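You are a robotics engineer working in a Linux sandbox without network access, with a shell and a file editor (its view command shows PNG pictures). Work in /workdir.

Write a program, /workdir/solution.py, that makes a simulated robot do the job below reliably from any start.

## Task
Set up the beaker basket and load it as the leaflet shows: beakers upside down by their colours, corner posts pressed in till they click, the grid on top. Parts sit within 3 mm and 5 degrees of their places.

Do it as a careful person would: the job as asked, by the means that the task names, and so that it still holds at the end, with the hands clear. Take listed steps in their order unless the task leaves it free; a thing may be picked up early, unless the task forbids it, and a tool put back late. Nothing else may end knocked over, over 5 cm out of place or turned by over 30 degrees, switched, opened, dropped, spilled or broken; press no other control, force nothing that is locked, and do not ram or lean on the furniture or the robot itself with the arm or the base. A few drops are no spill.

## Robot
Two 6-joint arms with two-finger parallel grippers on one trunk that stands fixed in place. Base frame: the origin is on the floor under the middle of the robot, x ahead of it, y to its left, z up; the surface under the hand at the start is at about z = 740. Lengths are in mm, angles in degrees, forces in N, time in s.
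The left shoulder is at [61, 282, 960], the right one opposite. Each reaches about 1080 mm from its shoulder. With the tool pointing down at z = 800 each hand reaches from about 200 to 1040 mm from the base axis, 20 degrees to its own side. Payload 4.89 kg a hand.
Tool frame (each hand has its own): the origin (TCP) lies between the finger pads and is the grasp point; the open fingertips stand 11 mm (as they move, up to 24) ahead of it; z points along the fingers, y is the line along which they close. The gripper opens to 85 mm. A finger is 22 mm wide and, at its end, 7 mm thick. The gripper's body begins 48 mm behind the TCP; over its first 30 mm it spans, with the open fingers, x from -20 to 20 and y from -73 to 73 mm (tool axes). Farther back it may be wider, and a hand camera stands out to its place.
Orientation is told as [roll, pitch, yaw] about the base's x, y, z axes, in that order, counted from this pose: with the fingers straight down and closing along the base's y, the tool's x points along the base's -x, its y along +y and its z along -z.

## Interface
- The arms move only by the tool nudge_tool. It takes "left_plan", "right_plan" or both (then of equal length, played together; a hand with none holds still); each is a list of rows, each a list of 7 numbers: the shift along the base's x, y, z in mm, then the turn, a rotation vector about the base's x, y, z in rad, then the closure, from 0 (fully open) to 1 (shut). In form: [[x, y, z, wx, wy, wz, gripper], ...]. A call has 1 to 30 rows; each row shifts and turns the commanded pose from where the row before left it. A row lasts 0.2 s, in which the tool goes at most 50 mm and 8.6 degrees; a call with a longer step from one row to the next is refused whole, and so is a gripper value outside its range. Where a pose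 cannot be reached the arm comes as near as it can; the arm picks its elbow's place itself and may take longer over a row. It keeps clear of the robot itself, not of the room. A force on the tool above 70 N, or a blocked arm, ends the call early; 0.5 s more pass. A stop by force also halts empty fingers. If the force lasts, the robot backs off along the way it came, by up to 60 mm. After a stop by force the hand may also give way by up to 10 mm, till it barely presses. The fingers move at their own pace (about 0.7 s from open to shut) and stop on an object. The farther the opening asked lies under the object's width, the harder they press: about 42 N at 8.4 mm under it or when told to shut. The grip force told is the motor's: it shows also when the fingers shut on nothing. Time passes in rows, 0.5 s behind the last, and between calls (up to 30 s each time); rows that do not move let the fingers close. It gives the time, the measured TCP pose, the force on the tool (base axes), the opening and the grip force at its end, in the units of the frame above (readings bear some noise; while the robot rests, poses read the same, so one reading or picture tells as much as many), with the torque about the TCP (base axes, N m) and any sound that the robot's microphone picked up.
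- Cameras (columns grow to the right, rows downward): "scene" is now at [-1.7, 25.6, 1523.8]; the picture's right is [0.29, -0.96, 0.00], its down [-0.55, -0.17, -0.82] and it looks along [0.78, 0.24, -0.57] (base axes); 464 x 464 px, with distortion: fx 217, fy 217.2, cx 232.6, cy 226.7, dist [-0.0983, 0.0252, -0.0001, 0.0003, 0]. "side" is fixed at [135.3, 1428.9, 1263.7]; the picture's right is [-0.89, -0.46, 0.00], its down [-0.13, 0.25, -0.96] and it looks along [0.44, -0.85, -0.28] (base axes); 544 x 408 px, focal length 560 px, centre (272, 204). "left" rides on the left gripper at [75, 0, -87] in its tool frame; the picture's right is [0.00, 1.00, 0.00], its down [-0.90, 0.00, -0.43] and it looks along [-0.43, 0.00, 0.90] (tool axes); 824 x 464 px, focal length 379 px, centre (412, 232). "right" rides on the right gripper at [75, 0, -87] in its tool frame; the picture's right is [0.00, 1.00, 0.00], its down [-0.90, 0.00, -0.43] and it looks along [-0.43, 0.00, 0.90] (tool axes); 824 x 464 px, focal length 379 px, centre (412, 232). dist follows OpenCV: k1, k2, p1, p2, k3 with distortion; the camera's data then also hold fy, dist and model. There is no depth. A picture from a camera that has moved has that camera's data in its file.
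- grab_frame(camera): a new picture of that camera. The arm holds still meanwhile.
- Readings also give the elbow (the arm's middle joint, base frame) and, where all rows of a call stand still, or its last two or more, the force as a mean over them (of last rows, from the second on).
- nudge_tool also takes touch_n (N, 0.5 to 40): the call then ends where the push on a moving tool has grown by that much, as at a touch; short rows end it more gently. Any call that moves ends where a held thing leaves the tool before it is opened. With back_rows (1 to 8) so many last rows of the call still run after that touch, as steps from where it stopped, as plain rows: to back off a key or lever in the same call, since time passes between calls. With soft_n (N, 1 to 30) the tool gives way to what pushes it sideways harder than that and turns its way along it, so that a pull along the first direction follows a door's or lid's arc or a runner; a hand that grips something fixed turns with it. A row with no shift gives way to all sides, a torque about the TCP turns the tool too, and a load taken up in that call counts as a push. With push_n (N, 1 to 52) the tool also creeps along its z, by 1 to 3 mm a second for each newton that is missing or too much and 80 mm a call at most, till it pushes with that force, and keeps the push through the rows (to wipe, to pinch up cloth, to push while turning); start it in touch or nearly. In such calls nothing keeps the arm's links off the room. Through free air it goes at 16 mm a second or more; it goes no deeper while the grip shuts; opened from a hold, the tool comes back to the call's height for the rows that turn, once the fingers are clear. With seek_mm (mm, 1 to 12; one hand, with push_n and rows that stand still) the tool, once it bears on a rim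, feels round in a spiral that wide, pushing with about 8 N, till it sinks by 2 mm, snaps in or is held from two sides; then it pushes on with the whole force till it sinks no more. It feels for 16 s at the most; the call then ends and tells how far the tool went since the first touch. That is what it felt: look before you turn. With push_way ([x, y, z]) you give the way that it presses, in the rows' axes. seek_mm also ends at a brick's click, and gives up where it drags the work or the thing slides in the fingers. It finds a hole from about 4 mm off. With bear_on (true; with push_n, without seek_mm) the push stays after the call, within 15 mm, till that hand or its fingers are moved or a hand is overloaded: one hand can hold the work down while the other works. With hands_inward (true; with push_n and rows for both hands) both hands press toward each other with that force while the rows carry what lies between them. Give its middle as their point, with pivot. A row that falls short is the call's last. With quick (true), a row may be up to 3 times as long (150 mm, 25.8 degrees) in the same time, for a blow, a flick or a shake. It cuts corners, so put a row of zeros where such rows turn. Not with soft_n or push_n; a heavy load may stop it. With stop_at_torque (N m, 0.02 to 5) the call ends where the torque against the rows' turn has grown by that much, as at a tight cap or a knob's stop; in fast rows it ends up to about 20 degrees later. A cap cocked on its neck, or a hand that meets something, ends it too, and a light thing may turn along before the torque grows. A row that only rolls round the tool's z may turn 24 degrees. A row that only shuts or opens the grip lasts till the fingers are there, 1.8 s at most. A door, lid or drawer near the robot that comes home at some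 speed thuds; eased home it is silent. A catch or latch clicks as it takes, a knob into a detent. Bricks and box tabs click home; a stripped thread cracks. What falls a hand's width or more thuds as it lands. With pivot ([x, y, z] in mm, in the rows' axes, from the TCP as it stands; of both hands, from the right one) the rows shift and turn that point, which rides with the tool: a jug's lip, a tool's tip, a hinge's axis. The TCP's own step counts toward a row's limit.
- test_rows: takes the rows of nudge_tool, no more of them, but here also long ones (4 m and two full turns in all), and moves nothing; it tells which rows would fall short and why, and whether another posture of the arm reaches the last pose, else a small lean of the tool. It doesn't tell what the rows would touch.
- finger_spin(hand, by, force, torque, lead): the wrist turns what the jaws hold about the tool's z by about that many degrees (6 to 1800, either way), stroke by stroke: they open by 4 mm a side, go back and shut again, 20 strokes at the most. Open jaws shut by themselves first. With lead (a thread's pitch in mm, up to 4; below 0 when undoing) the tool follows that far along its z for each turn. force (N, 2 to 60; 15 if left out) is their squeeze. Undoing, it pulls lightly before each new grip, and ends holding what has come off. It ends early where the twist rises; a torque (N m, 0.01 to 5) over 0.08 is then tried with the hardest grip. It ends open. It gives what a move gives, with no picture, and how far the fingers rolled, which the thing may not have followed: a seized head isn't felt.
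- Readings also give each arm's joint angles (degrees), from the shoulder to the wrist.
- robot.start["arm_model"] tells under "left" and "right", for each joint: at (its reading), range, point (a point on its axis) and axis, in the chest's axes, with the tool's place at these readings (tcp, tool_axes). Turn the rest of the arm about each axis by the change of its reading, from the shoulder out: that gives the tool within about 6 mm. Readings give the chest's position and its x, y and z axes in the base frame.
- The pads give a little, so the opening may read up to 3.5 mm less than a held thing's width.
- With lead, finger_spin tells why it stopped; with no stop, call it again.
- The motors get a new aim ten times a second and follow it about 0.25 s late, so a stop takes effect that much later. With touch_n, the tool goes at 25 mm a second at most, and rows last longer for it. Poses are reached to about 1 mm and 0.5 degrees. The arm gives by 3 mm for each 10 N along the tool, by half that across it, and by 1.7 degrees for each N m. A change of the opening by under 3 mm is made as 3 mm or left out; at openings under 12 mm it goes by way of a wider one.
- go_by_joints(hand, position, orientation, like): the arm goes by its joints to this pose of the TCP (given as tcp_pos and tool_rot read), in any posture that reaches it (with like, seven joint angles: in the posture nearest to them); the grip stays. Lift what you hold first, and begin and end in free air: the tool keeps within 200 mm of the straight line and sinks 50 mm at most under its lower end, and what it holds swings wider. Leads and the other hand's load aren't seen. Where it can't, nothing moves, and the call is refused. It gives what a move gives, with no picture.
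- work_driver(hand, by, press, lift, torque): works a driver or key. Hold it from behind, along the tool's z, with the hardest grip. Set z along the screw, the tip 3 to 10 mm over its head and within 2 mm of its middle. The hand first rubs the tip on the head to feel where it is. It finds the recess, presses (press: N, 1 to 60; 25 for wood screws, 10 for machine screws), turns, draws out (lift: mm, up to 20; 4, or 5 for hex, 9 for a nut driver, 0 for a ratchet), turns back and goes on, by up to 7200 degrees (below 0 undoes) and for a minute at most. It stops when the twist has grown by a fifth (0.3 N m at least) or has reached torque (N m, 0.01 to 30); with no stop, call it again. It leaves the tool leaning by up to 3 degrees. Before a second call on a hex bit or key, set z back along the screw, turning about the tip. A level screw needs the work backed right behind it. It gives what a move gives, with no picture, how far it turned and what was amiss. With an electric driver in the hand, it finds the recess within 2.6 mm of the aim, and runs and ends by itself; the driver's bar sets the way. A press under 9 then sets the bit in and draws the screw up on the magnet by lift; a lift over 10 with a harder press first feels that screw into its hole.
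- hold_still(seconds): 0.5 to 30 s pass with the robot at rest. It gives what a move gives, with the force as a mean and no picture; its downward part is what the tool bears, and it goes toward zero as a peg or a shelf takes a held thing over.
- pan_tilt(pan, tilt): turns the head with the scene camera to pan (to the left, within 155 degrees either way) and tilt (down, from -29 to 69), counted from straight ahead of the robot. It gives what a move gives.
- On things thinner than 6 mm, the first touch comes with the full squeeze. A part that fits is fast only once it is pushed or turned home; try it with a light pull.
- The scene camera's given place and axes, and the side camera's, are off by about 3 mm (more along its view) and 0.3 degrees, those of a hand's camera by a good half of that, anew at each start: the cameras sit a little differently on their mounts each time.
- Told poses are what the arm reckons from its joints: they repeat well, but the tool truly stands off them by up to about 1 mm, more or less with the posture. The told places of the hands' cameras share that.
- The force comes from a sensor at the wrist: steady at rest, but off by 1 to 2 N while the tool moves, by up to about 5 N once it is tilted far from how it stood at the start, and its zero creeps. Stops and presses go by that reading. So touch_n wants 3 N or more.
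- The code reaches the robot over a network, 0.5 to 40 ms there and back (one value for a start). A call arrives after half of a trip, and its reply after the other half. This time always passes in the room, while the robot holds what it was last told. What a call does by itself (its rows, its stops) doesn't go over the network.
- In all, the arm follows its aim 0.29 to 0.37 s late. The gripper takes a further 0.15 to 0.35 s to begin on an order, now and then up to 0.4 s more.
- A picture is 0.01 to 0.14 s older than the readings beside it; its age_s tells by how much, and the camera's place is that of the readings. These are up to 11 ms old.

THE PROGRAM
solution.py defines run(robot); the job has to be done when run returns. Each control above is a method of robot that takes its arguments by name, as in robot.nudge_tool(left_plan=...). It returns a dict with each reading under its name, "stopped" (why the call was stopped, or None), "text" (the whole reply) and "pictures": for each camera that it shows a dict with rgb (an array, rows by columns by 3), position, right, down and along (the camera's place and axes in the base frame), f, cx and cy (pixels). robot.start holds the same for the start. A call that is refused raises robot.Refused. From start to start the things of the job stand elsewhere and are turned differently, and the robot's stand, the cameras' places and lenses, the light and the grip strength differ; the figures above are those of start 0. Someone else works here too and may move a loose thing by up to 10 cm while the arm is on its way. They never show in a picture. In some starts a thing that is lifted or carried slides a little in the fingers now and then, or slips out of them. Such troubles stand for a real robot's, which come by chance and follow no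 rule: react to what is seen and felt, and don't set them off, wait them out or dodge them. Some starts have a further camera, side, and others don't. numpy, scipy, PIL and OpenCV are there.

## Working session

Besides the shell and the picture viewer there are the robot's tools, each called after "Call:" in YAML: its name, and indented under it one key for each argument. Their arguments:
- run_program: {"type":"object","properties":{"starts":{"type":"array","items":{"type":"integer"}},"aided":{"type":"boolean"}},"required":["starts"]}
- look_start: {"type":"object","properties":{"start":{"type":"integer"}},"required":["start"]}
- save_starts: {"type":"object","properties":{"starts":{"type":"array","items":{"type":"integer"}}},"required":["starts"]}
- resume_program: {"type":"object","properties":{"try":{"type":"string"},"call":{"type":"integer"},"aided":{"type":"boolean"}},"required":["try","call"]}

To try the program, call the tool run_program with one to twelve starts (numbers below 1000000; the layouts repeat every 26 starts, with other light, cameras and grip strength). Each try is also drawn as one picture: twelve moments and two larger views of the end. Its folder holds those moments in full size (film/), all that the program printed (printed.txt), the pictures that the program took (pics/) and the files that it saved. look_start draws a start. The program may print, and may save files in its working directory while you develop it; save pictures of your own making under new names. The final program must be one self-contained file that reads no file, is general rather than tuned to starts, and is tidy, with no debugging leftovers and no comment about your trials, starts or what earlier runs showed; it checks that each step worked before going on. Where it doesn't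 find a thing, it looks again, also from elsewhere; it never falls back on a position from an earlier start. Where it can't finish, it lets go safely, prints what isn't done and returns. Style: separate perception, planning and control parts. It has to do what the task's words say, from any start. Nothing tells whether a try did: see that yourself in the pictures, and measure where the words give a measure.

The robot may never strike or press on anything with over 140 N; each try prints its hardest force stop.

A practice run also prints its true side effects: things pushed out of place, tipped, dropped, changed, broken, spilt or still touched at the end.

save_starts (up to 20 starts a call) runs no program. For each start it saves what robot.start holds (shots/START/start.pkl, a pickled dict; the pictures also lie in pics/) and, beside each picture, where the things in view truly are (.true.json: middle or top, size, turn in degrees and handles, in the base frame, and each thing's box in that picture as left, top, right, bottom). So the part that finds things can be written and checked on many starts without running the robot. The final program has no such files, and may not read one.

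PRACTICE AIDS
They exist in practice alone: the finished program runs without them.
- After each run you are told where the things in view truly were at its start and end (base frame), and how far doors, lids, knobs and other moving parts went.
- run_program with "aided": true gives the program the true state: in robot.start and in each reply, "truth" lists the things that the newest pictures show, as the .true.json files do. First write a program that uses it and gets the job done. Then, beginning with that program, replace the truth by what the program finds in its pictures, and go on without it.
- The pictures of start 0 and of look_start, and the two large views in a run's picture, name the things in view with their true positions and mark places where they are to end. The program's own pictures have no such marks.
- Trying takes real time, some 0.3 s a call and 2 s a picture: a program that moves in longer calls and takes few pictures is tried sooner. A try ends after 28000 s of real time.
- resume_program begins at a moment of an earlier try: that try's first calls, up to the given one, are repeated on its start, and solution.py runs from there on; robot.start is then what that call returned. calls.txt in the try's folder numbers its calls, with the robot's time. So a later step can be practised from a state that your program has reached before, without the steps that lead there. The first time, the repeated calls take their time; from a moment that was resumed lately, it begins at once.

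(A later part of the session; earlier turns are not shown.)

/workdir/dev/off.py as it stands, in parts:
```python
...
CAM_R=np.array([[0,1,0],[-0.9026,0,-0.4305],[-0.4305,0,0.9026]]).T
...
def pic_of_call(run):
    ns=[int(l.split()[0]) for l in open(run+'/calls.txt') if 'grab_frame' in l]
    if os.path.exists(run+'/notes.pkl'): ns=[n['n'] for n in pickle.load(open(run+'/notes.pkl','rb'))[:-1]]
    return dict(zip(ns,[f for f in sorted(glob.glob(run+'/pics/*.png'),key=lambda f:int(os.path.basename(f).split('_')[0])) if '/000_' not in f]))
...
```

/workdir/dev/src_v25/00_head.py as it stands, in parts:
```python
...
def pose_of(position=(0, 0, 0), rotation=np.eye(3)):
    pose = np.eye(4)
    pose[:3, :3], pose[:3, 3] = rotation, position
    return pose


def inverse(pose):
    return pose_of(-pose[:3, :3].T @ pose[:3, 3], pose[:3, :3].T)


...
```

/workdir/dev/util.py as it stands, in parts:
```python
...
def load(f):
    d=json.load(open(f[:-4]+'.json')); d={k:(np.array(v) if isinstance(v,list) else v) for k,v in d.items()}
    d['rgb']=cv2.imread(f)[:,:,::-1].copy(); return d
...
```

```bash
cd /workdir; for s in 138 139 142 143 144 146 147; do dev/keep.sh 026_start$s; done; dev/keep.sh 025_start134 025_start137; grep -n "slipped" solution.py; awk '{$1="";$2="";$3="";print}' runs/026_start142/calls.txt | sort | uniq -c | sort -rn | head; cat dev/off.py; cat dev/src/50_control.py
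```

```text
1787:                    raise Trouble("the part slipped out of the fingers")
2137:                raise Trouble(f"the {load.thing.kind.name} slipped out of the fingers")
2178:            raise Trouble(f"the {kind.name} slipped out of the fingers")
    437    nudge_tool
    197    grab_frame
import sys,glob,time; sys.path.insert(0,'/workdir/dev')
from util import datasets,dataset
for f in sorted(glob.glob('/workdir/dev/src/[0-6]*.py')): exec(compile(open(f).read(),f,'exec'))
np.set_printoptions(precision=2,suppress=True,linewidth=200)
wrap=lambda d:(d+180.0)%360.0-180.0
def views_of(f):
    data,T=dataset(f); cams={s:Camera() for s in SIDES}; V=[]
    for tag,s,tool,w,p in data:
        v=View(p,cams[s],[(tool,w)],np.zeros((0,4))); v.tag=tag; v.side=s; V.append(v)
    for s in SIDES: balance_colours(cams[s],[v for v in V if v.side==s and v.tag=='survey'])
    return V,cams,T
def overlay(v,things,k=1,crop=None,sharp=False):
    im=cv2.resize(v.rgb[:,:,::-1],None,fx=k,fy=k,interpolation=cv2.INTER_CUBIC)
    for kind,pose in things:
        pts=(top_edges(kind,pose,v) if sharp else outline(kind,pose,v))[0]
        if kind.form=='leaflet': pts=kind.filled
        for p in v.project(apply(pose,pts))[0]:
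            if abs(p).max()<3000: cv2.circle(im,tuple(np.round((p+.5)*k-.5).astype(int).tolist()),0 if kind.form!='leaflet' else 2,(255,0,255))
    return im
import util,pickle,os
CAM_R=np.array([[0,1,0],[-0.9026,0,-0.4305],[-0.4305,0,0.9026]]).T
KINDS={k.name:k for k in [BASKET,POST,GRID,LEAFLET,LONG_DIVIDER,SHORT_DIVIDER,BEAKER_BOARD,GRID_BOARD,*BEAKERS.values()]}
def pic_view(path,cam,width=85):
    p=util.load(path); R=np.array([p[k] for k in('right','down','along')]).T
    tool=pose_of(p['position'],Rotation.from_matrix(R).as_matrix())@inverse(pose_of((75,0,-87),Rotation.from_matrix(CAM_R).as_matrix()))
    return View(p,cam,[(tool,width)],np.zeros((0,4)))
def world_of(note):
    w=World(); w.things=[Thing(KINDS[k],p,placed=pl) for k,p,pl in note['world']]; return w
def survey_of(run):
    N=pickle.load(open(run+'/notes.pkl','rb')); N=N['notes'] if isinstance(N,dict) else N
    fs=[f for f in sorted(glob.glob(run+'/pics/*.png')) if '/000_' not in f]; cams={s:Camera() for s in SIDES}
    V=[]
    for f in fs[:19]:
        s='left' if 'left' in f[-10:] else 'right'; v=pic_view(f,cams[s]); v.side=s; v.file=f; V.append(v)
    w=world_of(N[0]); S=V[:9]
    for s in SIDES:
        balance_colours(cams[s],[v for v in S if v.side==s])
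    if os.path.exists(run+'/cal.pkl'): 
        for s,c in pickle.load(open(run+'/cal.pkl','rb')).items(): cams[s].correction=c
    else:
        for s in SIDES: calibrate(cams[s],[v for v in V[10:] if v.side==s],w.basket.pose,True)
        pickle.dump({s:cams[s].correction for s in SIDES},open(run+'/cal.pkl','wb'))
    w.table=find_table(S)
    return V,w,N[0]['truth']
def pic_of_call(run):
    ns=[int(l.split()[0]) for l in open(run+'/calls.txt') if 'grab_frame' in l]
    if os.path.exists(run+'/notes.pkl'): ns=[n['n'] for n in pickle.load(open(run+'/notes.pkl','rb'))[:-1]]
    return dict(zip(ns,[f for f in sorted(glob.glob(run+'/pics/*.png'),key=lambda f:int(os.path.basename(f).split('_')[0])) if '/000_' not in f]))
def note_view(run,n):
    cam=Camera(); cam.correction=n['corr']; cam.cast=n['cast']
    return View(util.load(pic_of_call(run)[n['n']]),cam,n['tool'],n['width'])
KINDS['board']=BARE_BOARD
def notes_of(run): return pickle.load(open(run+'/notes.pkl','rb'))
def view_of(run,n,P=None):
    cam=Camera(); cam.correction=n['corr']; cam.cast=n['cast']
    v=View(util.load((P or pic_of_call(run))[n['n']]),cam,[(n['tool'],n['width'])]+([n['other']] if 'other' in n else [(n['load'][3],{'post':18,'divider':4,'grid':12,'beaker':46}[KINDS[n['load'][1]].form])] if n['load'] else []),n['balls']); v.n=n['n']; return v
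def views_before(run,call,count):
    N=[n for n in notes_of(run)[:-1] if n['n']<=call][-count:]; P=pic_of_call(run)
    w=world_of(N[-1]); w.table=N[-1]['table']
    return [view_of(run,n,P) for n in N],w,N[-1]
def crop_on(v,things,point,half=60,k=4,sharp=False):
    im=overlay(v,things,k,sharp=sharp); c=(v.project(point)[0]*k).astype(int); h=half*k
    im=cv2.copyMakeBorder(im,h,h,h,h,cv2.BORDER_CONSTANT); c=np.clip(c,0,[im.shape[1]-2*h-1,im.shape[0]-2*h-1])
    return im[c[1]:c[1]+2*h,c[0]:c[0]+2*h]
def cut(im,c,h):
    M=np.float32([[1,0,h-c[0]],[0,1,h-c[1]]]); return cv2.warpAffine(im,M,(2*h,2*h),flags=cv2.INTER_NEAREST)
def show_match(w,v,kind,pose,ignore=(),k=4,h=200,extra=()):
    u=w.unhidden(v,kind,pose,ignore); im=overlay(v,[(kind,pose),*extra],k)
    for q in match_edges(kind,pose,u,2.0).targets: cv2.circle(im,tuple(np.round((q+.5)*k-.5).astype(int).tolist()),2,(0,255,0))
    return cut(im,v.project(apply(pose,kind.middle))[0]*k,h)
def seats_of(w,kind):
    S={POST:[pose_of((*s,RIM-POST_FOOT)) for s in SOCKETS],LONG_DIVIDER:[pose_of((0,0,FLOOR))],SHORT_DIVIDER:[pose_of((x,0,FLOOR),turn(Z,90)) for x in CROSS_SLOTS],GRID:[pose_of((0,0,99))],
       BEAKERS['red']:[pose_of((*c,FLOOR)) for c in CELLS if c[0]],BEAKERS['blue']:[pose_of((*c,FLOOR)) for c in CELLS if not c[0]]}[kind]
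    return [Seat(kind,p) for p in S if not any(t.placed and t.kind is kind and distance(t.pose,w.basket.pose@p)<10 for t in w.things)]
def gname(g):
    t=inverse(g.hold); return 'lean%.0f tip%s w%.0f'%(np.degrees(np.arctan2(t[0,2],-t[2,2])),np.round(apply(t,(0,0,fingertip(g.width)))[::2]),g.width)
def world_at(r,call):
    N=[x for x in notes_of('/workdir/runs/'+r) if x['n']<=call][-1]; w=world_of(N); w.table=N['table']; return w,N
def plan_view(w,c,half=150,size=400,extra=()):
    im=np.full((size,size,3),235,np.uint8); k=size/2/half
    px=lambda P:np.round(np.c_[size/2-(P[:,1]-c[1])*k,size/2-(P[:,0]-c[0])*k]).astype(np.int32)
    C={'grey':(130,130,130),'yellow':(0,200,230),'white':(255,255,255),'red':(40,40,220),'blue':(220,90,30),'black':(0,0,0),'green':(40,150,40),'teal':(190,180,90),'ink':(200,160,200)}
    items=[]
    for t in w.things:
        for s in (t.kind.pieces if t.kind.form=='grid' else [solid_corners(s) for s in t.kind.solids]):
            P=apply(t.pose,s)
            if t.kind is LEAFLET: P=P[:,:]; 
            items.append((P[:,2].max() if t.kind is not LEAFLET else 0,P,C[t.kind.colour]))
    for z,P,col in sorted(items,key=lambda i:i[0]):
        h=cv2.convexHull(px(P)); cv2.fillConvexPoly(im,h,col); cv2.polylines(im,[h],True,(60,60,60))
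    for P in extra: cv2.polylines(im,[cv2.convexHull(px(P))],True,(255,0,255))
    return im
def pairs(pattern='*'):
    for f in sorted(glob.glob('/workdir/dev/keep/pairs_%s.pkl'%pattern)):
        for d in pickle.load(open(f,'rb')):
            V=[]
            for key,(corr,cast),balls in zip(('own','side'),d['cams'],(carried(hand_balls(85),d['other']),carried(hand_balls(round(d['width'])),d['tool']))):
                c=Camera(); c.correction,c.cast=corr,cast
                V.append(View(dict(d[key],rgb=cv2.imdecode(d[key]['rgb'],1)),c,[(d['tool'],d['width']),(d['other'],85)],balls))
            yield d,KINDS[d['kind']],V[0],registered(V[1],d['basket'])
def stock_of(r):
    """world and views of a clean run's survey"""
    run='/workdir/runs/'+r; P=pic_of_call(run); ns=sorted(P); side=lambda n:'left' if 'left' in P[n][-10:] else 'right'
    cams={s:Camera() for s in SIDES}; V={n:pic_view(P[n],cams[side(n)]) for n in ns[:19]}
    for s in SIDES: balance_colours(cams[s],[V[n] for n in ns[:9] if side(n)==s])
    w=World(); S=[V[n] for n in ns[:9]]; w.table=find_table(S)
    w.things=detect(w,BASKET,[V[n] for n in ns[:9] if side(n)=='left'],WORK_AREA,1); b=w.basket.pose
    w.things.append(find_leaflet([V[ns[9]]]))
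    for s in SIDES: b=levelled(calibrate(cams[s],[V[n] for n in ns[10:19] if side(n)==s],b,s=='right'))
    w.basket.pose=b; w.basket_home=w.basket.middle; w.things+=detect(w,BARE_BOARD,S,WORK_AREA,2)
    for k,c in PART_COUNTS.items(): w.things+=detect(w,k,S,WORK_AREA,c)
    identify_boards(w); job=Job.__new__(Job); job.world=w; job.planner=Planner(w)
    return job,S,lambda n,width=85:pic_view(P[n],cams[side(n)],width)
# ======================================================================================
# Control
# ======================================================================================

MAX_ROWS = 30
ARM_GIVE = 0.4                                      # mm for each newton along the tool


class Trouble(Exception):
    """A step did not go as planned."""


class Hand:
    """Moves one arm and keeps track of the pose that it has been told to take."""

    def __init__(self, robot, side, readings):
        self.robot, self.side, self.readings = robot, side, readings
        self.camera = Camera()
        self.aim = self.tool
        self.opening = FULL_OPENING
        self.sounds = []

    def reading(self, name):
        return self.readings[f"{self.side}_{name}"]

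    @property
    def tool(self):
        rotation = Rotation.from_euler("xyz", self.reading("tool_rot"), degrees=True).as_matrix()
        return pose_of(self.reading("tcp_pos"), rotation @ TOOL_DOWN)

    @property
    def width(self):
        return float(self.reading("grip_width"))

    def balls(self):
        return robot_balls(self.side, self.tool, np.delete(self.reading("joint angles"), 2), self.width)

    def send(self, poses, **options):
        """Sends one row for each pose; returns why the arm stopped early, or None."""
        closure = float(np.clip(1 - self.opening / FULL_OPENING, 0, 1))
        for first in range(0, len(poses), MAX_ROWS):
            batch = [self.aim] + poses[first:first + MAX_ROWS]
            rows = [[*map(float, step_between(a, b)), closure] for a, b in zip(batch, batch[1:])]
            try:
                reply = self.robot.nudge_tool(**{self.side + "_plan": rows}, **options)
            except self.robot.Refused as refusal:
                raise Trouble(f"a move was refused: {refusal}") from refusal
            self.readings.update(reply)
            self.sounds.append(str(reply.get("heard")))
            if reply["stopped"]:
                self.aim = self.tool if "measured" in reply["stopped"] else self.nearest_on(batch)
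                if "left the tool" in reply["stopped"]:
                    raise Trouble("the part slipped out of the fingers")
                return reply["stopped"]
            self.aim = batch[-1]
        return None

    def nearest_on(self, poses):
        """Where on a path the tool was stopped."""
        tool = self.tool
        fine = [displaced(a, step_between(a, b) * share) for a, b in zip(poses, poses[1:])
                for share in np.linspace(0, 1, 3 + int(distance(a, b) / 0.2 + turn_between(a, b) / 0.1))]
        nearest = min(fine, key=lambda pose: distance(pose, tool) + 2 * turn_between(pose, tool))
        return nearest if distance(nearest, tool) < 4 and turn_between(nearest, tool) < 2 else tool

    def paced(self, path, pace):
        """Row ends along a path, at most pace mm (and a like turn) apart."""
        path = [self.aim] + list(path)
        lengths = [max(distance(a, b), 5.6 * turn_between(a, b), 1e-6) for a, b in zip(path, path[1:])]
        ends = np.concatenate([[0], np.cumsum(lengths)])
        rows = []
        for station in np.linspace(0, ends[-1], int(np.ceil(ends[-1] / pace)) + 1)[1:]:
            index = min(int(np.searchsorted(ends, station)) - 1, len(lengths) - 1)
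            share = (station - ends[index]) / lengths[index]
            rows.append(displaced(path[index], step_between(path[index], path[index + 1]) * share))
        return rows

    def follow(self, path, pace=42.0):
        """Moves through free air and comes to rest."""
        stopped = self.send(self.paced(path, pace) + [path[-1]] * 2)
        if stopped:
            raise Trouble(stopped)
        error = step_between(self.aim, self.tool)
        if np.linalg.norm(error[:3]) > 5 or np.linalg.norm(error[3:]) > 0.04:
            self.aim = self.tool
            raise Trouble(f"the {self.side} hand fell short of its aim")
        self.aim = displaced(self.aim, 0.3 * error)

    def feel(self, goal, force, pace):
        """Moves in a straight line until the push has grown by force; tells whether it did."""
        return self.send(self.paced([goal], pace), touch_n=force) is not None

    def press(self, force):
        """Bears straight down with that force and eases off again; let_go has to follow."""
        self.send([self.aim] * 4, push_n=force, push_way=[0, 0, -1])
        self.send([shifted(self.aim, Z * ARM_GIVE * force)] * 3)

    def let_go(self, opening):
        self.set_opening(opening)
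        self.aim = self.tool

    def rise(self, height):
        """Lifts the empty hand by about that much after it has borne on something."""
        top = shifted(self.aim, Z * height)
        self.send(self.paced([top], 20) + [top] * 2)
        self.aim = self.tool

    def heard_click(self):
        return any(word in sound for sound in self.sounds for word in ("snap", "click"))

    def set_opening(self, opening):
        self.opening = max(0.0, opening)
        self.send([self.aim] * 3)

    def look(self, other):
        picture = self.robot.grab_frame(camera=self.side)["pictures"][self.side]
        return View(picture, self.camera, [(hand.tool, hand.width) for hand in (self, other)], other.balls())
```

```bash
cd /workdir && cat dev/src/60_job.py
```

```text
# ======================================================================================
# The job
# ======================================================================================

PART_COUNTS = {LONG_DIVIDER: 1, GRID: 1, BEAKERS["red"]: 4, BEAKERS["blue"]: 2, SHORT_DIVIDER: 2, POST: 4}
SURVEYS = {"right": [(620, -380, 0), (620, -120, 0), (800, -50, 18), (800, -300, 18)],
           "left": [(620, 560, 0), (620, 290, 0), (620, 20, 0), (790, 130, 22), (790, 480, 22)]}
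CALIBRATION_VIEWS = {"left": [(-105, 10, 260), (-50, 0, 280), (0, 25, 300), (0, 0, 230), (50, 0, 280), (105, 10, 260)],
                     "right": [(-40, 10, 300), (0, 25, 420), (40, 10, 300)]}
ALL_ROUND_VIEWS = [(-70, 5, 320), (0, 20, 340), (0, -10, 340), (70, 5, 320)]
SURVEY_YAWS = (0, 35, -35)
PRE_GRASP = 42.0
ENGAGED = {"divider": RIM - FLOOR, "beaker": RIM - FLOOR, "post": 16.0, "grid": 17.0}    # how deep parts go in
PRESS_FORCES = (20, 35, 50, 52)
DRAG_FORCE = 5.0
MAX_TROUBLES, MAX_MOVES = 8, 90
SETBACKS = (Trouble, ArithmeticError, LookupError, ValueError, cv2.error)    # also pictures that defy evaluation


@dataclass(eq=False)
class Load:
    """A part in a hand; the thing's pose still tells where it was taken from."""
    side: str
    thing: Thing
    grasp: Grasp


class Job:
    def __init__(self, robot):
        readings = dict(robot.start)
        self.hands = {side: Hand(robot, side, readings) for side in SIDES}
        self.world = World()
        self.planner = Planner(self.world)
        self.steps = []              # the leaflet's steps, each a list of seats
        self.load = None
        self.busy_at = None          # where a part was last handled
        self.survey_yaws = itertools.cycle(SURVEY_YAWS)
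        self.moves = 0

    # ---- Getting about and looking ----

    def load_balls(self, side):
        if self.load is None or self.load.side != side:
            return None
        return carried(part_balls(self.load.thing.kind), self.load.grasp.hold)

    def occupied_by(self, side):
        """Balls that cover an arm and what it carries."""
        hand, load = self.hands[side], self.load_balls(side)
        return hand.balls() if load is None else np.vstack([hand.balls(), carried(load, hand.tool)])

    def travel(self, side, goal, opening=None):
        hand, load = self.hands[side], self.load_balls(side)
        widest = max(hand.width, opening or 0)
        path = self.planner.route(side, hand.aim, goal, widest, load, self.occupied_by(OTHER[side]))
        if path is None:
            raise Trouble(f"no clear way for the {side} hand")
        if opening is not None:
            hand.opening = opening
        hand.follow(path, 42.0 if load is None else 30.0)

    def park(self, side):
        if distance(self.hands[side].aim, PARKED[side]) > 10:
            self.travel(side, PARKED[side])

    def go(self, side, goal, opening=None):
        self.park(OTHER[side])
        self.travel(side, goal, opening)

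    def look(self, side):
        return self.hands[side].look(self.hands[OTHER[side]])

    def look_at(self, side, target, angles, ignore=()):
        """Views of a point, one for each (yaw, lean, distance) from which it can be seen."""
        views = []
        for angle in angles:
            tool = self.planner.vantage(side, target, sightings(*angle), ignore)
            if tool is not None:
                self.go(side, tool, FULL_OPENING)
                views.append(self.look(side))
        return views

    def overview(self):
        """Each hand's views of the whole work area, from other angles each time."""
        views, yaw = {side: [] for side in SURVEYS}, next(self.survey_yaws)
        for side, stations in SURVEYS.items():
            for x, y, lean in stations:
                tool = pose_of((x, y, 1040 - lean), tool_rotation(yaw, lean))
                if solve_joints(side, tool) is not None:
                    self.go(side, tool, FULL_OPENING)
                    views[side].append(self.look(side))
        return views

    # ---- Keeping track of things ----

    def take_stock(self, first):
        """Finds the basket, reads the leaflet, calibrates the cameras and finds the parts."""
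        world = self.world
        world.things = []
        views = self.overview()
        for side in SIDES:
            balance_colours(self.hands[side].camera, views[side])
        everything = views["left"] + views["right"]
        world.table = find_table(everything)
        world.things = detect(world, BASKET, views["left"] if first else everything, WORK_AREA, 1)
        if not world.things:
            raise Trouble("the basket was not found")
        colours = self.study_leaflet()
        self.calibrate_cameras()
        world.basket_home = world.basket.middle
        world.things += detect(world, BARE_BOARD, everything, WORK_AREA, 2)
        self.refresh(everything, WORK_AREA)
        identify_boards(world)
        self.steps = [[Seat(LONG_DIVIDER, pose_of((0, 0, FLOOR)))],
                      [Seat(SHORT_DIVIDER, pose_of((x, 0, FLOOR), turn(Z, 90))) for x in CROSS_SLOTS],
                      [Seat(BEAKERS[colour], pose_of((*cell, FLOOR))) for cell, colour in zip(CELLS, colours)],
                      [Seat(POST, pose_of((*socket, RIM - POST_FOOT))) for socket in SOCKETS],
                      [Seat(GRID, pose_of((0, 0, RIM - POST_FOOT + POST_SHOULDER)))]]

    def study_leaflet(self):
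        """Finds the leaflet and returns the colour that it gives to each cell."""
        for aside, angle in ((0, (0, 35, 420)), (150, (20, 35, 460)), (-150, (-10, 35, 460))):
            views = self.look_at("left", self.world.basket.middle + (230, aside, 70), [angle])
            leaflet = find_leaflet(views) if views else None
            colours = leaflet and read_leaflet(leaflet, views[0])
            if colours:
                self.world.things.append(leaflet)
                return colours
        raise Trouble("the leaflet could not be read")

    def calibrate_cameras(self):
        basket = self.world.basket
        for side in SIDES:
            views = self.look_at(side, apply(basket.pose, (0, 0, RIM)), CALIBRATION_VIEWS[side], [basket])
            pose = calibrate(self.hands[side].camera, views, basket.pose, basket_known=side != SIDES[0])
            if pose is None:
                raise Trouble("the views of the basket do not agree")
            basket.pose = levelled(pose)

    def refresh(self, views, area):
        """Brings the loose parts within an area up to date with new views."""
        world = self.world
        for thing in world.loose(PART_COUNTS):
            if is_within(area, thing.middle) and sum(in_sight(world, thing, view) > 0.6 for view in views) >= 2:
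                seen = examine(world, thing.kind, thing.pose, views, [thing])
                is_double = any(overlap(other, seen) for other in world.of_kind(thing.kind) if other is not thing)
                thing.pose, thing.quality = seen.pose, 0.0 if is_double else seen.quality
                if thing.quality < SURE:
                    world.things.remove(thing)
                    anew = detect(world, thing.kind, views, area_around(thing.middle, 60), 1, fallen=True)
                    best = max([thing] + anew, key=quality_of)
                    thing.pose, thing.quality = best.pose, best.quality
                    (world.things if best.quality >= PLAUSIBLE else world.doubted).append(thing)
        for kind in PART_COUNTS:
            self.add_finds(kind, views, area)

    def add_finds(self, kind, views, area):
        """Adds parts that are lacking; a very clear find beyond their number takes the place of an unsure one."""
        world, lacking = self.world, self.lacking(kind)
        unsure = [thing for thing in world.loose([kind]) if thing.quality < BEYOND_DOUBT]
        unsure.sort(key=lambda thing: (is_within(area, thing.middle), thing.quality))
        if lacking or unsure:
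            found = detect(world, kind, views, area, lacking + len(unsure), fallen=lacking > 0 and area != WORK_AREA)
            world.things += found[:lacking]
            for new, old in zip(found[lacking:], unsure):
                if new.quality >= BEYOND_DOUBT:
                    world.doubt(old)
                    world.things.append(new)

    def lacking(self, kind):
        return PART_COUNTS[kind] - len(self.world.of_kind(kind))

    def look_around(self, point):
        point = np.array([*point[:2], TABLE_Z + 20])
        views = self.look_at(nearer_side(point), point, ALL_ROUND_VIEWS, self.world.things)
        self.refresh(views, area_around(point, 170))

    def searches(self, kinds):
        """Looks for parts of these kinds in ever more ways, pausing before the first look and after each."""
        yield
        for thing in self.world.loose(kinds):
            if self.locate(nearer_side(thing.middle), thing) and thing.quality < BEYOND_DOUBT:
                self.world.doubt(thing)
            yield
        places = sorted(self.world.boards, key=lambda board: board.kind is GRID_BOARD) + [self.world.basket]
        for place in [None] + places + [None]:
            if not any(self.lacking(kind) for kind in kinds):
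                return
            if place is None:
                self.refresh(sum(self.overview().values(), []), WORK_AREA)
            else:
                self.look_around(place.middle)
            yield

    def locate(self, side, thing):
        """Looks closely at a thing and its neighbours; tells whether it is surely there."""
        reach = 190 + 0.7 * thing.kind.radius
        close = [(-50, 5, reach), (50, 5, reach)]
        wider = [(75, 0, reach + 70), (0, 20, reach + 70), (-75, 0, reach + 70)]
        for angles in (close, wider):
            middle, thing.quality = thing.middle, 0.0
            self.refresh(self.look_at(side, middle, angles, [thing]), area_around(middle, 130))
            if thing not in self.world.things:
                return False
            if thing.quality >= SURE:
                return True
        return thing.quality >= PLAUSIBLE

    def track_basket(self, views):
        """Updates the basket's pose; tells whether the views show it."""
        world, basket = self.world, self.world.basket
        seen = examine(world, BASKET, basket.pose, views, [basket])
        if seen.quality < SURE:
            seen = max([seen] + detect(World(), BASKET, views, area_around(basket.middle, 130), 1), key=quality_of)
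        if seen.quality >= PLAUSIBLE:
            world.move_basket(seen.pose)
        basket.quality = seen.quality
        return seen.quality >= PLAUSIBLE

    def inspect(self, seats):
        """Looks at the basket from several sides and reopens those of the seats whose parts do not sit right."""
        world, lost = self.world, []
        views = self.look_at("left", world.basket.middle, [(-70, 0, 300), (0, 10, 300), (70, 0, 300)], world.things)
        if not self.track_basket(views):
            raise Trouble("the basket cannot be made out")
        for seat in seats:
            seen = seat.part and not seat.clicked and misplaced(world, seat.part, views)
            if seen:
                world.things.remove(seat.part)
                (world.things if seen.quality >= PLAUSIBLE else lost).append(seen)
                seat.part = None
        for part in lost:
            self.look_around(part.middle)

    # ---- Moving parts ----

    def reach_for(self, side, thing, grasp, stance):
        """Grips a thing; tells whether it was still there when the hand arrived."""
        hand, above = self.hands[side], backed_off(stance.tool, PRE_GRASP)
        clear = shifted(above, Z * (stance.lift - PRE_GRASP))
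        self.busy_at = thing.middle
        self.go(side, clear, stance.opening)
        hand.follow([above])
        if not is_still_there(self.world, thing, self.look(side)):
            hand.follow([clear])
            return False
        touched = hand.feel(backed_off(stance.tool, -2.3 * grasp.bearing), 6, 4)
        if touched and hand.tool[2, 3] > stance.tool[2, 3] + 3:
            self.world.snags.append(stance.tool)
            raise Trouble(f"the fingers met something on their way to the {thing.kind.name}")
        if touched and grasp.bearing:
            hand.follow([backed_off(hand.tool, fingertip(grasp.width) - fingertip(stance.opening))])
        hand.set_opening(grasp.width - grasp.squeeze)
        return True

    def lift(self, height):
        hand = self.hands[self.load.side]
        top = shifted(hand.aim, Z * height)
        hand.follow([shifted(hand.aim, Z * 20)], 10)
        hand.follow([top], 30)

    def watch(self):
        """Yields views of the carried part: from its own hand and, each time from elsewhere, from the other hand."""
        load = self.load
        hand, other = self.hands[load.side], OTHER[load.side]
        target = apply(hand.tool @ load.grasp.hold, load.thing.kind.middle) - Z * 25
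        occupied = self.occupied_by(load.side)
        swept = np.vstack([occupied - (0, 0, drop, 0) for drop in (0, 50, 100)])
        options, earlier = sightings_along(other, target, hand.tool[:3, 1]), []
        for _ in range(3):
            tool = self.planner.vantage(other, target, options, other_arm=swept, earlier=earlier)
            if tool is None:
                yield [self.look(load.side)]
                return
            self.travel(other, tool, FULL_OPENING)
            earlier.append(self.look(other))
            yield [self.look(load.side), earlier[-1]]

    def line_up(self, move):
        """Measures the basket and how the part sits in the fingers; returns the stance that puts it in its place."""
        hand, load = self.hands[move.side], self.load
        for own, *beside in self.watch():
            if not load.grasp.fits(hand.width):
                raise Trouble(f"the {load.thing.kind.name} slipped out of the fingers")
            if move.seat:
                if not self.track_basket([own] + beside):
                    raise Trouble("the basket is not where it was")
                beside = [registered(view, self.world.basket.pose) for view in beside]
            hold = measure_hold(load.thing.kind, hand.tool, load.grasp.hold, own, *beside) if beside else None
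            if hold is not None:
                load.grasp = replace(load.grasp, hold=hold)
                break
        goal = self.world.basket.pose @ move.seat.pose if move.seat else move.place.tool @ move.grasp.hold
        stance = self.planner.stance(move.side, load.thing.kind, goal, load.grasp, (), move.place.lift, hand.tool)
        if stance is None and move.seat:
            raise Trouble(f"there is no room for the hand with the {load.thing.kind.name}")
        return stance or replace(move.place)

    def lower(self, stance, engaged):
        """Brings the carried part down from above the stance; tells whether it went all the way."""
        hand, above = self.hands[self.load.side], shifted(stance.tool, Z * stance.lift)
        if distance(hand.aim, above) > 15 or turn_between(hand.aim, above) > 15:
            self.go(hand.side, above)
        hand.follow([above, shifted(stance.tool, Z * (engaged + 7))], 25)
        hand.feel(shifted(stance.tool, -Z * 2.5), 5, 2.4)
        return hand.tool[2, 3] - stance.tool[2, 3] < 7.5

    def release(self, stance):
        hand, load = self.hands[self.load.side], self.load
        load.thing.pose = stance.tool @ load.grasp.hold
        self.world.things.append(load.thing)
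        self.load = None
        hand.set_opening(stance.opening)
        hand.follow([shifted(hand.aim, Z * stance.lift)], 25)

    def hand_over(self, move):
        """Passes the carried part to the other hand, in the air."""
        kind, onward = move.thing.kind, move.onward
        giver, taker = self.hands[move.side], self.hands[onward.side]
        self.go(giver.side, move.place.tool)
        self.travel(taker.side, withdrawn(onward.pick.tool, WITHDRAWAL), FULL_OPENING)
        planned = move.place.tool @ move.grasp.hold
        seen = examine_held(kind, giver.tool, self.load.grasp.hold, [self.look(side) for side in SIDES])
        if not move.grasp.fits(giver.width):
            raise Trouble(f"the {kind.name} slipped out of the fingers")
        tool = seen.pose @ inverse(planned) @ onward.pick.tool
        taker.opening = onward.pick.opening
        taker.follow([withdrawn(tool, 35)], 20)
        if not taker.feel(tool, 4, 3):
            taker.set_opening(onward.grasp.width - onward.grasp.squeeze)
        taken = onward.grasp.fits(taker.width)
        if taken:
            self.load = Load(taker.side, move.thing, onward.grasp)
        leaving, opening = (giver, move.place.opening) if taken else (taker, onward.pick.opening)
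        leaving.set_opening(opening)
        leaving.follow([withdrawn(leaving.aim, WITHDRAWAL)], 20)
        if not taken:
            raise Trouble(f"the {kind.name} could not be passed from hand to hand")

    def put(self, move):
        hand, thing = self.hands[move.side], move.thing
        self.go(move.side, shifted(move.place.tool, Z * move.place.lift))
        hand.sounds.clear()
        for aside in (0.0, 0.0, 1.3, -1.3):
            stance = self.line_up(move)
            if distance(hand.aim, shifted(stance.tool, Z * stance.lift)) > 15:
                self.go(move.side, shifted(stance.tool, Z * stance.lift))
                stance = self.line_up(move)
            stance.tool = shifted(stance.tool, np.cross(stance.tool[:3, 1], Z) * aside)
            if self.lower(stance, ENGAGED[thing.kind.form] if move.seat else 0.0):
                self.release(stance)
                return
            hand.follow([shifted(stance.tool, Z * stance.lift)], 15)
        self.world.snags.append(move.place.tool)
        raise Trouble(f"the {thing.kind.name} does not go into its place")

    def press_home(self, seat):
        """Takes a post that stands in its socket by the tip and presses on its shoulder until it clicks."""
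        post = seat.part
        stances = self.planner.stances(POST, post.pose, [post], itertools.product(SIDES, PRESS_GRASPS))
        if not stances:
            raise Trouble("a corner post cannot be reached from above")
        (side, grasp), stance = min(stances.items(), key=lambda item: item[0][1].cost + item[1].cost)
        hand = self.hands[side]
        hand.sounds.clear()
        if not self.reach_for(side, post, grasp, stance):
            raise Trouble("a corner post does not stand where its socket was")
        if not grasp.fits(hand.width):
            seat.part, post.placed, post.pose = None, False, end_for_end(post.pose)
            raise Trouble("a corner post does not stand with its thin end up")
        for force in PRESS_FORCES:
            if not hand.heard_click():
                hand.press(force)
        seat.clicked = hand.heard_click()
        hand.let_go(stance.opening)
        hand.rise(stance.lift)
        if not seat.clicked:
            raise Trouble("a corner post did not click")

    def drag(self, move):
        hand, above = self.hands[move.side], shifted(move.touch.tool, Z * 20)
        self.busy_at = move.thing.middle + move.shift
        self.go(move.side, shifted(move.touch.tool, Z * move.touch.lift), 0.0)
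        hand.follow([above], 25)
        if hand.feel(shifted(above, -Z * 26), 4, 2):
            hand.send([shifted(hand.tool, -Z * DRAG_FORCE * ARM_GIVE)] * 3)
            hand.feel(shifted(hand.aim, move.shift), 20, 4)
        hand.rise(move.touch.lift)
        self.look_around(self.busy_at)

    def drag_basket(self, move):
        hand, basket = self.hands[move.side], self.world.basket
        if not self.reach_for(move.side, basket, move.grasp, move.touch) or not move.grasp.fits(hand.width):
            raise Trouble("the basket could not be gripped by a socket")
        hand.feel(shifted(hand.aim, move.shift), 25, 4)
        self.world.move_basket(shifted(basket.pose, (hand.tool - move.touch.tool)[:3, 3] * (1, 1, 0)))
        hand.let_go(move.touch.opening)
        hand.rise(move.touch.lift)
        self.inspect(self.seats_in_sight())
        self.look_around(move.thing.middle)

    def take(self, move):
        """Grips a thing and lifts it; tells whether it was still there."""
        hand, thing = self.hands[move.side], move.thing
        if not self.reach_for(move.side, thing, move.grasp, move.pick):
            return False
        if not move.grasp.fits(hand.width):
            self.world.doubt(thing)
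            self.world.snags.append(move.pick.tool)
            raise Trouble(f"the {thing.kind.name} is not between the fingers")
        self.world.things.remove(thing)
        deeper = apply(inverse(move.pick.tool), hand.tool[:3, 3])[2] if move.grasp.bearing else 0.0
        self.load = Load(move.side, thing, replace(move.grasp, hold=shifted(move.grasp.hold, -Z * deeper)))
        self.lift(move.pick.lift)
        return True

    def transfer(self, move):
        if not self.take(move):
            return
        while move.onward:
            self.hand_over(move)
            move = move.onward
        self.put(move)
        part, seat = move.thing, move.seat
        if seat:
            part.pose, part.placed = self.world.basket.pose @ seat.pose, True
            seat.part, seat.clicked = part, part.kind is POST and self.hands[move.side].heard_click()
            views = [self.look(side) for side in SIDES]
            if not self.track_basket(views) or misplaced(self.world, part, views):
                self.inspect([seat])

    def fill_one(self, seats):
        """Moves one part to one of the empty seats, or a stage nearer to it."""
        kinds = {seat.kind for seat in seats}
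        moves = (self.planner.next_move(self.world.loose(kinds), seats) for _ in self.searches(kinds))
        move = next(filter(None, moves), None)
        if move is None:
            self.world.snags.clear()
            raise Trouble(f"no {seats[0].kind.form} was found that can be taken")
        if self.locate(move.side, move.thing):
            move = self.planner.next_move([move.thing], [seat for seat in seats if seat.kind is move.thing.kind])
            if isinstance(move, Transfer):
                self.transfer(move)
            elif move is not None and move.grasp:
                self.drag_basket(move)
            elif move is not None:
                self.drag(move)

    def free_hands(self):
        """Puts back what is still carried, lets go and raises both hands clear of everything."""
        if self.load is not None:
            hand = self.hands[self.load.side]
            self.busy_at = hand.tool[:3, 3]
            if self.load.grasp.fits(hand.width):
                self.put_back()
            self.load = None
        for hand in self.hands.values():
            if hand.opening < max(hand.width - 2, 12):
                hand.let_go(min(hand.width + 14, FULL_OPENING))
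            short = self.planner.travel_height(()) + 30 - hand.aim[2, 3]
            if short > 0:
                hand.follow([shifted(hand.aim, Z * short)], 15)

    def put_back(self):
        load = self.load
        stances = self.planner.stances(load.thing.kind, load.thing.pose, (), [(load.side, load.grasp)])
        hand = self.hands[load.side]
        try:
            for stance in stances.values():
                hand.follow([shifted(hand.aim, Z * max(1.0, stance.tool[2, 3] + stance.lift - hand.aim[2, 3]))], 15)
                self.lower(stance, 20.0)
                self.release(stance)
        finally:
            if self.load is not None:
                self.load = None
                if load.grasp.fits(hand.width):
                    hand.feel(shifted(hand.aim, Z * (TABLE_Z + 25 - hand.aim[2, 3])), 5, 4)
                hand.set_opening(load.grasp.opening)

    # ---- The whole of it ----

    def open_step(self):
        return next((seats for seats in self.steps if not all(seat.done for seat in seats)), None)

    def seats_in_sight(self):
        """The seats that can be checked: beakers hide the dividers, and the grid hides everything."""
        seats = sum(self.steps, [])
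        for form in ("beaker", "grid"):
            if any(seat.part for seat in seats if seat.kind.form == form):
                seats = list(itertools.dropwhile(lambda seat: seat.kind.form != form, seats))
        return seats

    def work(self, first):
        self.free_hands()
        if self.steps:
            self.inspect(self.seats_in_sight())
            if self.busy_at is not None:
                self.look_around(self.busy_at)
        else:
            self.take_stock(first)
        while (seats := self.open_step()) and self.moves < MAX_MOVES:
            self.moves += 1
            unpressed = [seat for seat in seats if seat.part and not seat.done]
            if unpressed:
                self.press_home(unpressed[0])
            else:
                self.fill_one([seat for seat in seats if seat.part is None])
            if all(seat.done for seat in seats):
                self.inspect(self.seats_in_sight())

    def carry_out(self):
        troubles = Counter()         # by the number of seats that were done when they came
        while max(troubles.values(), default=0) < MAX_TROUBLES:
            try:
                self.work(first=not troubles)
                break
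            except SETBACKS as trouble:
                print(f"Trouble: {trouble}.")
                troubles[sum(seat.done for seats in self.steps for seat in seats)] += 1
        try:
            self.free_hands()
            for side in sorted(SIDES, key=lambda side: -self.hands[side].aim[2, 3]):
                self.park(side)
        except SETBACKS as trouble:
            print(f"The hands could not be drawn back: {trouble}.")
        undone = [seat.kind.name for seats in self.steps for seat in seats if not seat.done]
        if undone or not self.steps:
            print("Not done: " + (", ".join(undone) or "no part is in the basket") + ".")
        else:
            print("The basket is set up and loaded.")


def run(robot):
    Job(robot).carry_out()
```

```bash
cd /workdir && cat > dev/v_slip.py <<'EOF'
exec(open('/workdir/dev/off.py').read())
import json
# runs...: finds inspections followed by a look-around (clean builds)
for r in sys.argv[1:]:
    run='/workdir/runs/'+r; P=pic_of_call(run); T={int(l.split()[0]):float(l.split()[1]) for l in open(run+'/calls.txt')}
    S=[]
    for n,f in P.items():
        p=json.load(open(f[:-4]+'.json')); p=util.load(f)
        Rm=np.array([p[x] for x in('right','down','along')]).T
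        tool=pose_of(p['position'],Rm)@inverse(pose_of((75,0,-87),CAM_R))
        S.append((n,'L' if 'left' in f[-10:] else 'R',tool[:3,3],np.array(p['position'])))
    ref=[s[3] for s in S[-3:]]
    print(r)
    for i in range(20,len(S)-3):
        if all(S[i+k][1]=='L' and np.linalg.norm(S[i+k][3]-ref[k])<12 for k in range(3)):
            print('  inspect at',S[i][0],'t=%.0f'%T[S[i][0]],'| before:',' '.join('%d%s%s'%(s[0],s[1],s[2].round().astype(int).tolist()) for s in S[i-2:i]),'| after:',' '.join('%d%s'%(s[0],s[1]) for s in S[i+3:i+7]))
EOF
OMP_NUM_THREADS=1 python dev/v_slip.py 025_start134 025_start137 026_start138 026_start139 026_start142 026_start143 026_start144 026_start146 026_start147
```

```text
025_start134
  inspect at 67 t=140 | before: 63L[814, 152, 910] 64R[673, 47, 983] | after: 73L 75L 78L 85R
  inspect at 117 t=244 | before: 113L[835, 190, 910] 114R[761, 59, 1018] | after: 124R 126R 129R 136L
  inspect at 136 t=297 | before: 126R[875, -154, 917] 129R[880, -143, 874] | after: 143R 145R 147R 149R
  inspect at 284 t=638 | before: 280L[749, 325, 1034] 281R[845, 222, 933] | after: 291R 293R 296R 303L
  inspect at 509 t=1247 | before: 494R[711, 26, 924] 498R[728, 33, 909] | after: 515L 517L 520L 528R
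025_start137
  inspect at 67 t=139 | before: 63L[802, 103, 913] 64R[659, 4, 984] | after: 73L 75L 78L 85L
  inspect at 85 t=174 | before: 75L[617, -196, 920] 78L[636, -217, 853] | after: 92R 94R 96R 98R
  inspect at 145 t=302 | before: 141L[823, 142, 912] 142R[745, 13, 1020] | after: 152R 154R 157R 164L
  inspect at 284 t=630 | before: 280L[744, 283, 1034] 281R[834, 177, 932] | after: 291R 293R 297L 305R
  inspect at 486 t=1168 | before: 474R[734, -34, 922] 478L[721, -20, 911] | after: 492L 494L 497L 505R
026_start138
  inspect at 65 t=143 | before: 57R[680, 83, 1068] 58L[839, 208, 911] | after: 71L 73L 75L 77L
  inspect at 101 t=214 | before: 97L[840, 207, 910] 98R[680, 82, 1069] | after: 107L 109L 112L 119R
  inspect at 151 t=320 | before: 147L[861, 247, 910] 148R[790, 114, 1019] | after: 157L 159L 162L 169R
  inspect at 289 t=638 | before: 285L[721, 400, 1034] 286R[794, 278, 932] | after: 296R 298R 301R 308L
  inspect at 464 t=1041 | before: 450R[865, 169, 1012] 454L[924, 333, 910] | after: 470L 472L 475L 483R
026_start139
  inspect at 67 t=144 | before: 63L[772, 173, 910] 64R[636, 62, 983] | after: 73L 75L 78L 85R
  inspect at 117 t=249 | before: 113L[790, 211, 912] 114R[723, 77, 1019] | after: 123L 125L 128L 134L
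  inspect at 134 t=288 | before: 125L[768, -38, 918] 128L[778, -35, 873] | after: 141R 143R 145R 147R
  inspect at 282 t=623 | before: 278L[800, 245, 933] 279R[698, -70, 1076] | after: 289R 291R 294R 301L
  inspect at 465 t=1048 | before: 453R[739, 275, 981] 457L[848, 299, 910] | after: 471L 473L 476L 484R
026_start142
  inspect at 66 t=142 | before: 62L[838, 221, 910] 63R[736, 80, 982] | after: 72L 74L 77L 84R
  inspect at 117 t=246 | before: 113L[802, 196, 911] 114R[660, 16, 1017] | after: 124R 126R 129R 136L
  inspect at 224 t=490 | before: 214L[904, 14, 906] 217L[947, 39, 875] | after: 230L 232L 234L 236L
  inspect at 321 t=701 | before: 317L[914, 275, 937] 318R[773, 243, 1034] | after: 328R 330R 333R 340L
  inspect at 484 t=1112 | before: 471R[762, -122, 872] 474R[775, -87, 817] | after: 491R 493R 495R 497R
  inspect at 534 t=1239 | before: 521R[805, -162, 872] 524R[818, -170, 816] | after: 540L 542L 544L 546L
  inspect at 601 t=1397 | before: 587R[706, 120, 924] 591L[721, 130, 910] | after: 607L 609L 612L 619R
026_start143
  inspect at 67 t=146 | before: 63L[781, 112, 911] 64R[641, 9, 982] | after: 73L 75L 78L 85L
  inspect at 85 t=181 | before: 75L[616, -196, 920] 78L[635, -216, 853] | after: 92R 94R 96R 98R
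  inspect at 145 t=307 | before: 141L[802, 151, 912] 142R[728, 21, 1019] | after: 152R 154R 157R 164L
  inspect at 284 t=620 | before: 280L[724, 291, 1033] 281R[815, 185, 933] | after: 291R 293R 296R 303L
  inspect at 339 t=765 | before: 327L[670, -235, 873] 330L[659, -207, 819] | after: 346R 348R 350R 352R
  inspect at 491 t=1124 | before: 477R[757, 218, 982] 481L[866, 235, 910] | after: 497L 499L 502L 510R
026_start144
  inspect at 66 t=142 | before: 62L[813, 169, 912] 63R[709, 32, 984] | after: 72L 74L 76L 78L
  inspect at 72 t=153 | before: 68L[759, 187, 978] 70L[799, 150, 986] | after: 78L 80L 83L 90L
  inspect at 90 t=187 | before: 80L[666, -149, 920] 83L[684, -167, 852] | after: 97R 99R 101R 103R
  inspect at 151 t=312 | before: 147L[774, 152, 910] 148R[516, -39, 1061] | after: 158R 160R 163R 170L
  inspect at 170 t=361 | before: 160R[927, -268, 917] 163R[932, -257, 874] | after: 177R 179R 181R 183R
  inspect at 325 t=695 | before: 321L[825, 320, 1033] 322R[887, 194, 933] | after: 331L 333L 335L 338R
  inspect at 331 t=707 | before: 327L[759, 189, 979] 329L[798, 150, 986] | after: 338R 340R 343R 350L
  inspect at 486 t=1050 | before: 474R[688, 260, 923] 478L[702, 270, 910] | after: 492L 494L 497L 504R
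026_start146
  inspect at 67 t=142 | before: 63L[846, 260, 910] 64R[690, 128, 1069] | after: 73L 75L 78L 85L
  inspect at 85 t=175 | before: 75L[666, -47, 920] 78L[686, -66, 853] | after: 92R 94R 96R 98R
  inspect at 145 t=299 | before: 141L[868, 299, 911] 142R[791, 134, 984] | after: 151L 153L 156L 163R
  inspect at 228 t=486 | before: 219L[912, 66, 913] 222L[938, 83, 874] | after: 234L 236L 238L 240L
  inspect at 253 t=536 | before: 244L[910, 62, 913] 247L[936, 79, 875] | after: 259L 261L 263L 265L
  inspect at 360 t=766 | before: 356L[867, 337, 930] 357R[827, 170, 998] | after: 367R 369R 373R 381L
  inspect at 546 t=1221 | before: 532R[774, 304, 1011] 536L[930, 384, 910] | after: 552L 554L 557L 565R
026_start147
  inspect at 67 t=145 | before: 63L[824, 155, 910] 64R[684, 52, 982] | after: 73L 75L 78L 85R
  inspect at 117 t=251 | before: 113L[841, 196, 910] 114R[803, 55, 1019] | after: 124R 126R 129R 136L
  inspect at 186 t=412 | before: 176R[931, -95, 914] 179R[937, -65, 875] | after: 193R 195R 197R 199R
  inspect at 289 t=634 | before: 285L[750, 333, 1033] 286R[847, 229, 933] | after: 296R 298R 301R 308L
  inspect at 429 t=919 | before: 414R[735, 17, 923] 418R[751, 24, 909] | after: 435L 437L 440L 448L
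  inspect at 448 t=956 | before: 437L[855, 450, 963] 440L[881, 485, 834] | after: 454L 456L 458L 460L
```

```bash
cd /workdir && for a in "025_start137 76 92" "026_start143 76 92" "026_start144 81 97" "026_start146 76 92" "026_start146 220 230" "026_start146 245 255" "026_start142 215 226" "026_start142 472 486" "026_start142 522 536" "026_start147 177 188" "026_start147 438 450" "026_start138 50 67"; do set -- $a; echo "$1: $(sed -n "$2,$3p" runs/$1/calls.txt | awk '{printf "%s@%s%s ",$1,$2,($4=="grab_frame"?"G":"")}')"; done
cat > /tmp/m.py <<'EOF'
exec(open('/workdir/dev/off.py').read())
R=[]
for r,ns in [('025_start137',(78,94,96)),('026_start143',(78,94,96)),('026_start144',(83,99,101)),('026_start146',(78,94,96))]:
    P=pic_of_call('/workdir/runs/'+r)
    for n in ns:
        im=cv2.resize(cv2.imread(P[n]),None,fx=.58,fy=.58,interpolation=cv2.INTER_AREA); cv2.putText(im,'%s %d'%(r[-3:],n),(3,18),0,.6,(0,255,255),2); R.append(im)
cv2.imwrite('/tmp/slips1.png',np.vstack([np.hstack(R[i:i+3]) for i in range(0,len(R),3)]))
EOF
OMP_NUM_THREADS=1 python /tmp/m.py
```

```text
025_start137: 76@159.9 77@161.4 78@161.5G 79@164.4 80@166.1 81@167.6 82@168.8 83@170.5 84@173.7 85@173.7G 86@176.9 87@176.9G 88@180.1 89@180.1G 90@184.5 91@187.4 92@187.5G 
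026_start143: 76@166.8 77@168.3 78@168.4G 79@171.3 80@173.2 81@174.6 82@176.3 83@178.1 84@181.3 85@181.3G 86@184.5 87@184.5G 88@187.7 89@187.7G 90@192.1 91@195.0 92@195.0G 
026_start144: 81@174.0 82@175.4 83@175.4G 84@178.3 85@180.0 86@181.4 87@182.7 88@184.3 89@187.4 90@187.4G 91@190.5 92@190.6G 93@193.7 94@193.7G 95@197.8 96@200.9 97@200.9G 
026_start146: 76@162.1 77@163.5 78@163.5G 79@166.3 80@167.9 81@169.3 82@170.5 83@172.1 84@175.1 85@175.1G 86@178.2 87@178.2G 88@181.3 89@181.3G 90@185.2 91@188.8 92@188.8G 
026_start146: 220@473.6 221@474.9 222@475.0G 223@477.8 224@480.2 225@482.4 226@483.6 227@486.4 228@486.5G 229@489.5 230@489.5G 
026_start146: 245@523.5 246@524.9 247@524.9G 248@527.7 249@529.9 250@531.3 251@532.6 252@535.6 253@535.6G 254@538.7 255@538.7G 
026_start142: 215@474.2 216@475.7 217@475.7G 218@478.6 219@481.1 220@482.5 221@484.1 222@485.7 223@489.6 224@489.6G 225@492.7 226@492.7G 
026_start142: 472@1089.5 473@1091.0 474@1091.0G 475@1093.9 476@1095.7 477@1097.2 478@1099.0 479@1101.8 480@1103.5 481@1104.7 482@1108.6 483@1112.4 484@1112.4G 485@1115.5 486@1115.5G 
026_start142: 522@1214.1 523@1215.6 524@1215.6G 525@1218.5 526@1220.3 527@1221.7 528@1223.6 529@1227.8 530@1229.4 531@1231.0 532@1235.6 533@1239.3 534@1239.3G 535@1242.4 536@1242.4G 
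026_start147: 177@394.1 178@395.6 179@395.6G 180@398.6 181@401.0 182@402.4 183@403.9 184@408.4 185@412.2 186@412.2G 187@415.4 188@415.4G 
026_start147: 438@936.7 439@938.1 440@938.2G 441@941.2 442@943.1 443@944.6 444@946.5 445@948.1 446@949.8 447@955.4 448@955.5G 449@958.6 450@958.6G 
026_start138: 50@110.1 51@111.8 52@113.3 53@115.0 54@121.9 55@123.6 56@128.4 57@128.4G 58@128.4G 59@130.2 60@133.1 61@134.8 62@136.5 63@140.9 64@142.7 65@142.7G 66@145.9 67@145.9G 
```

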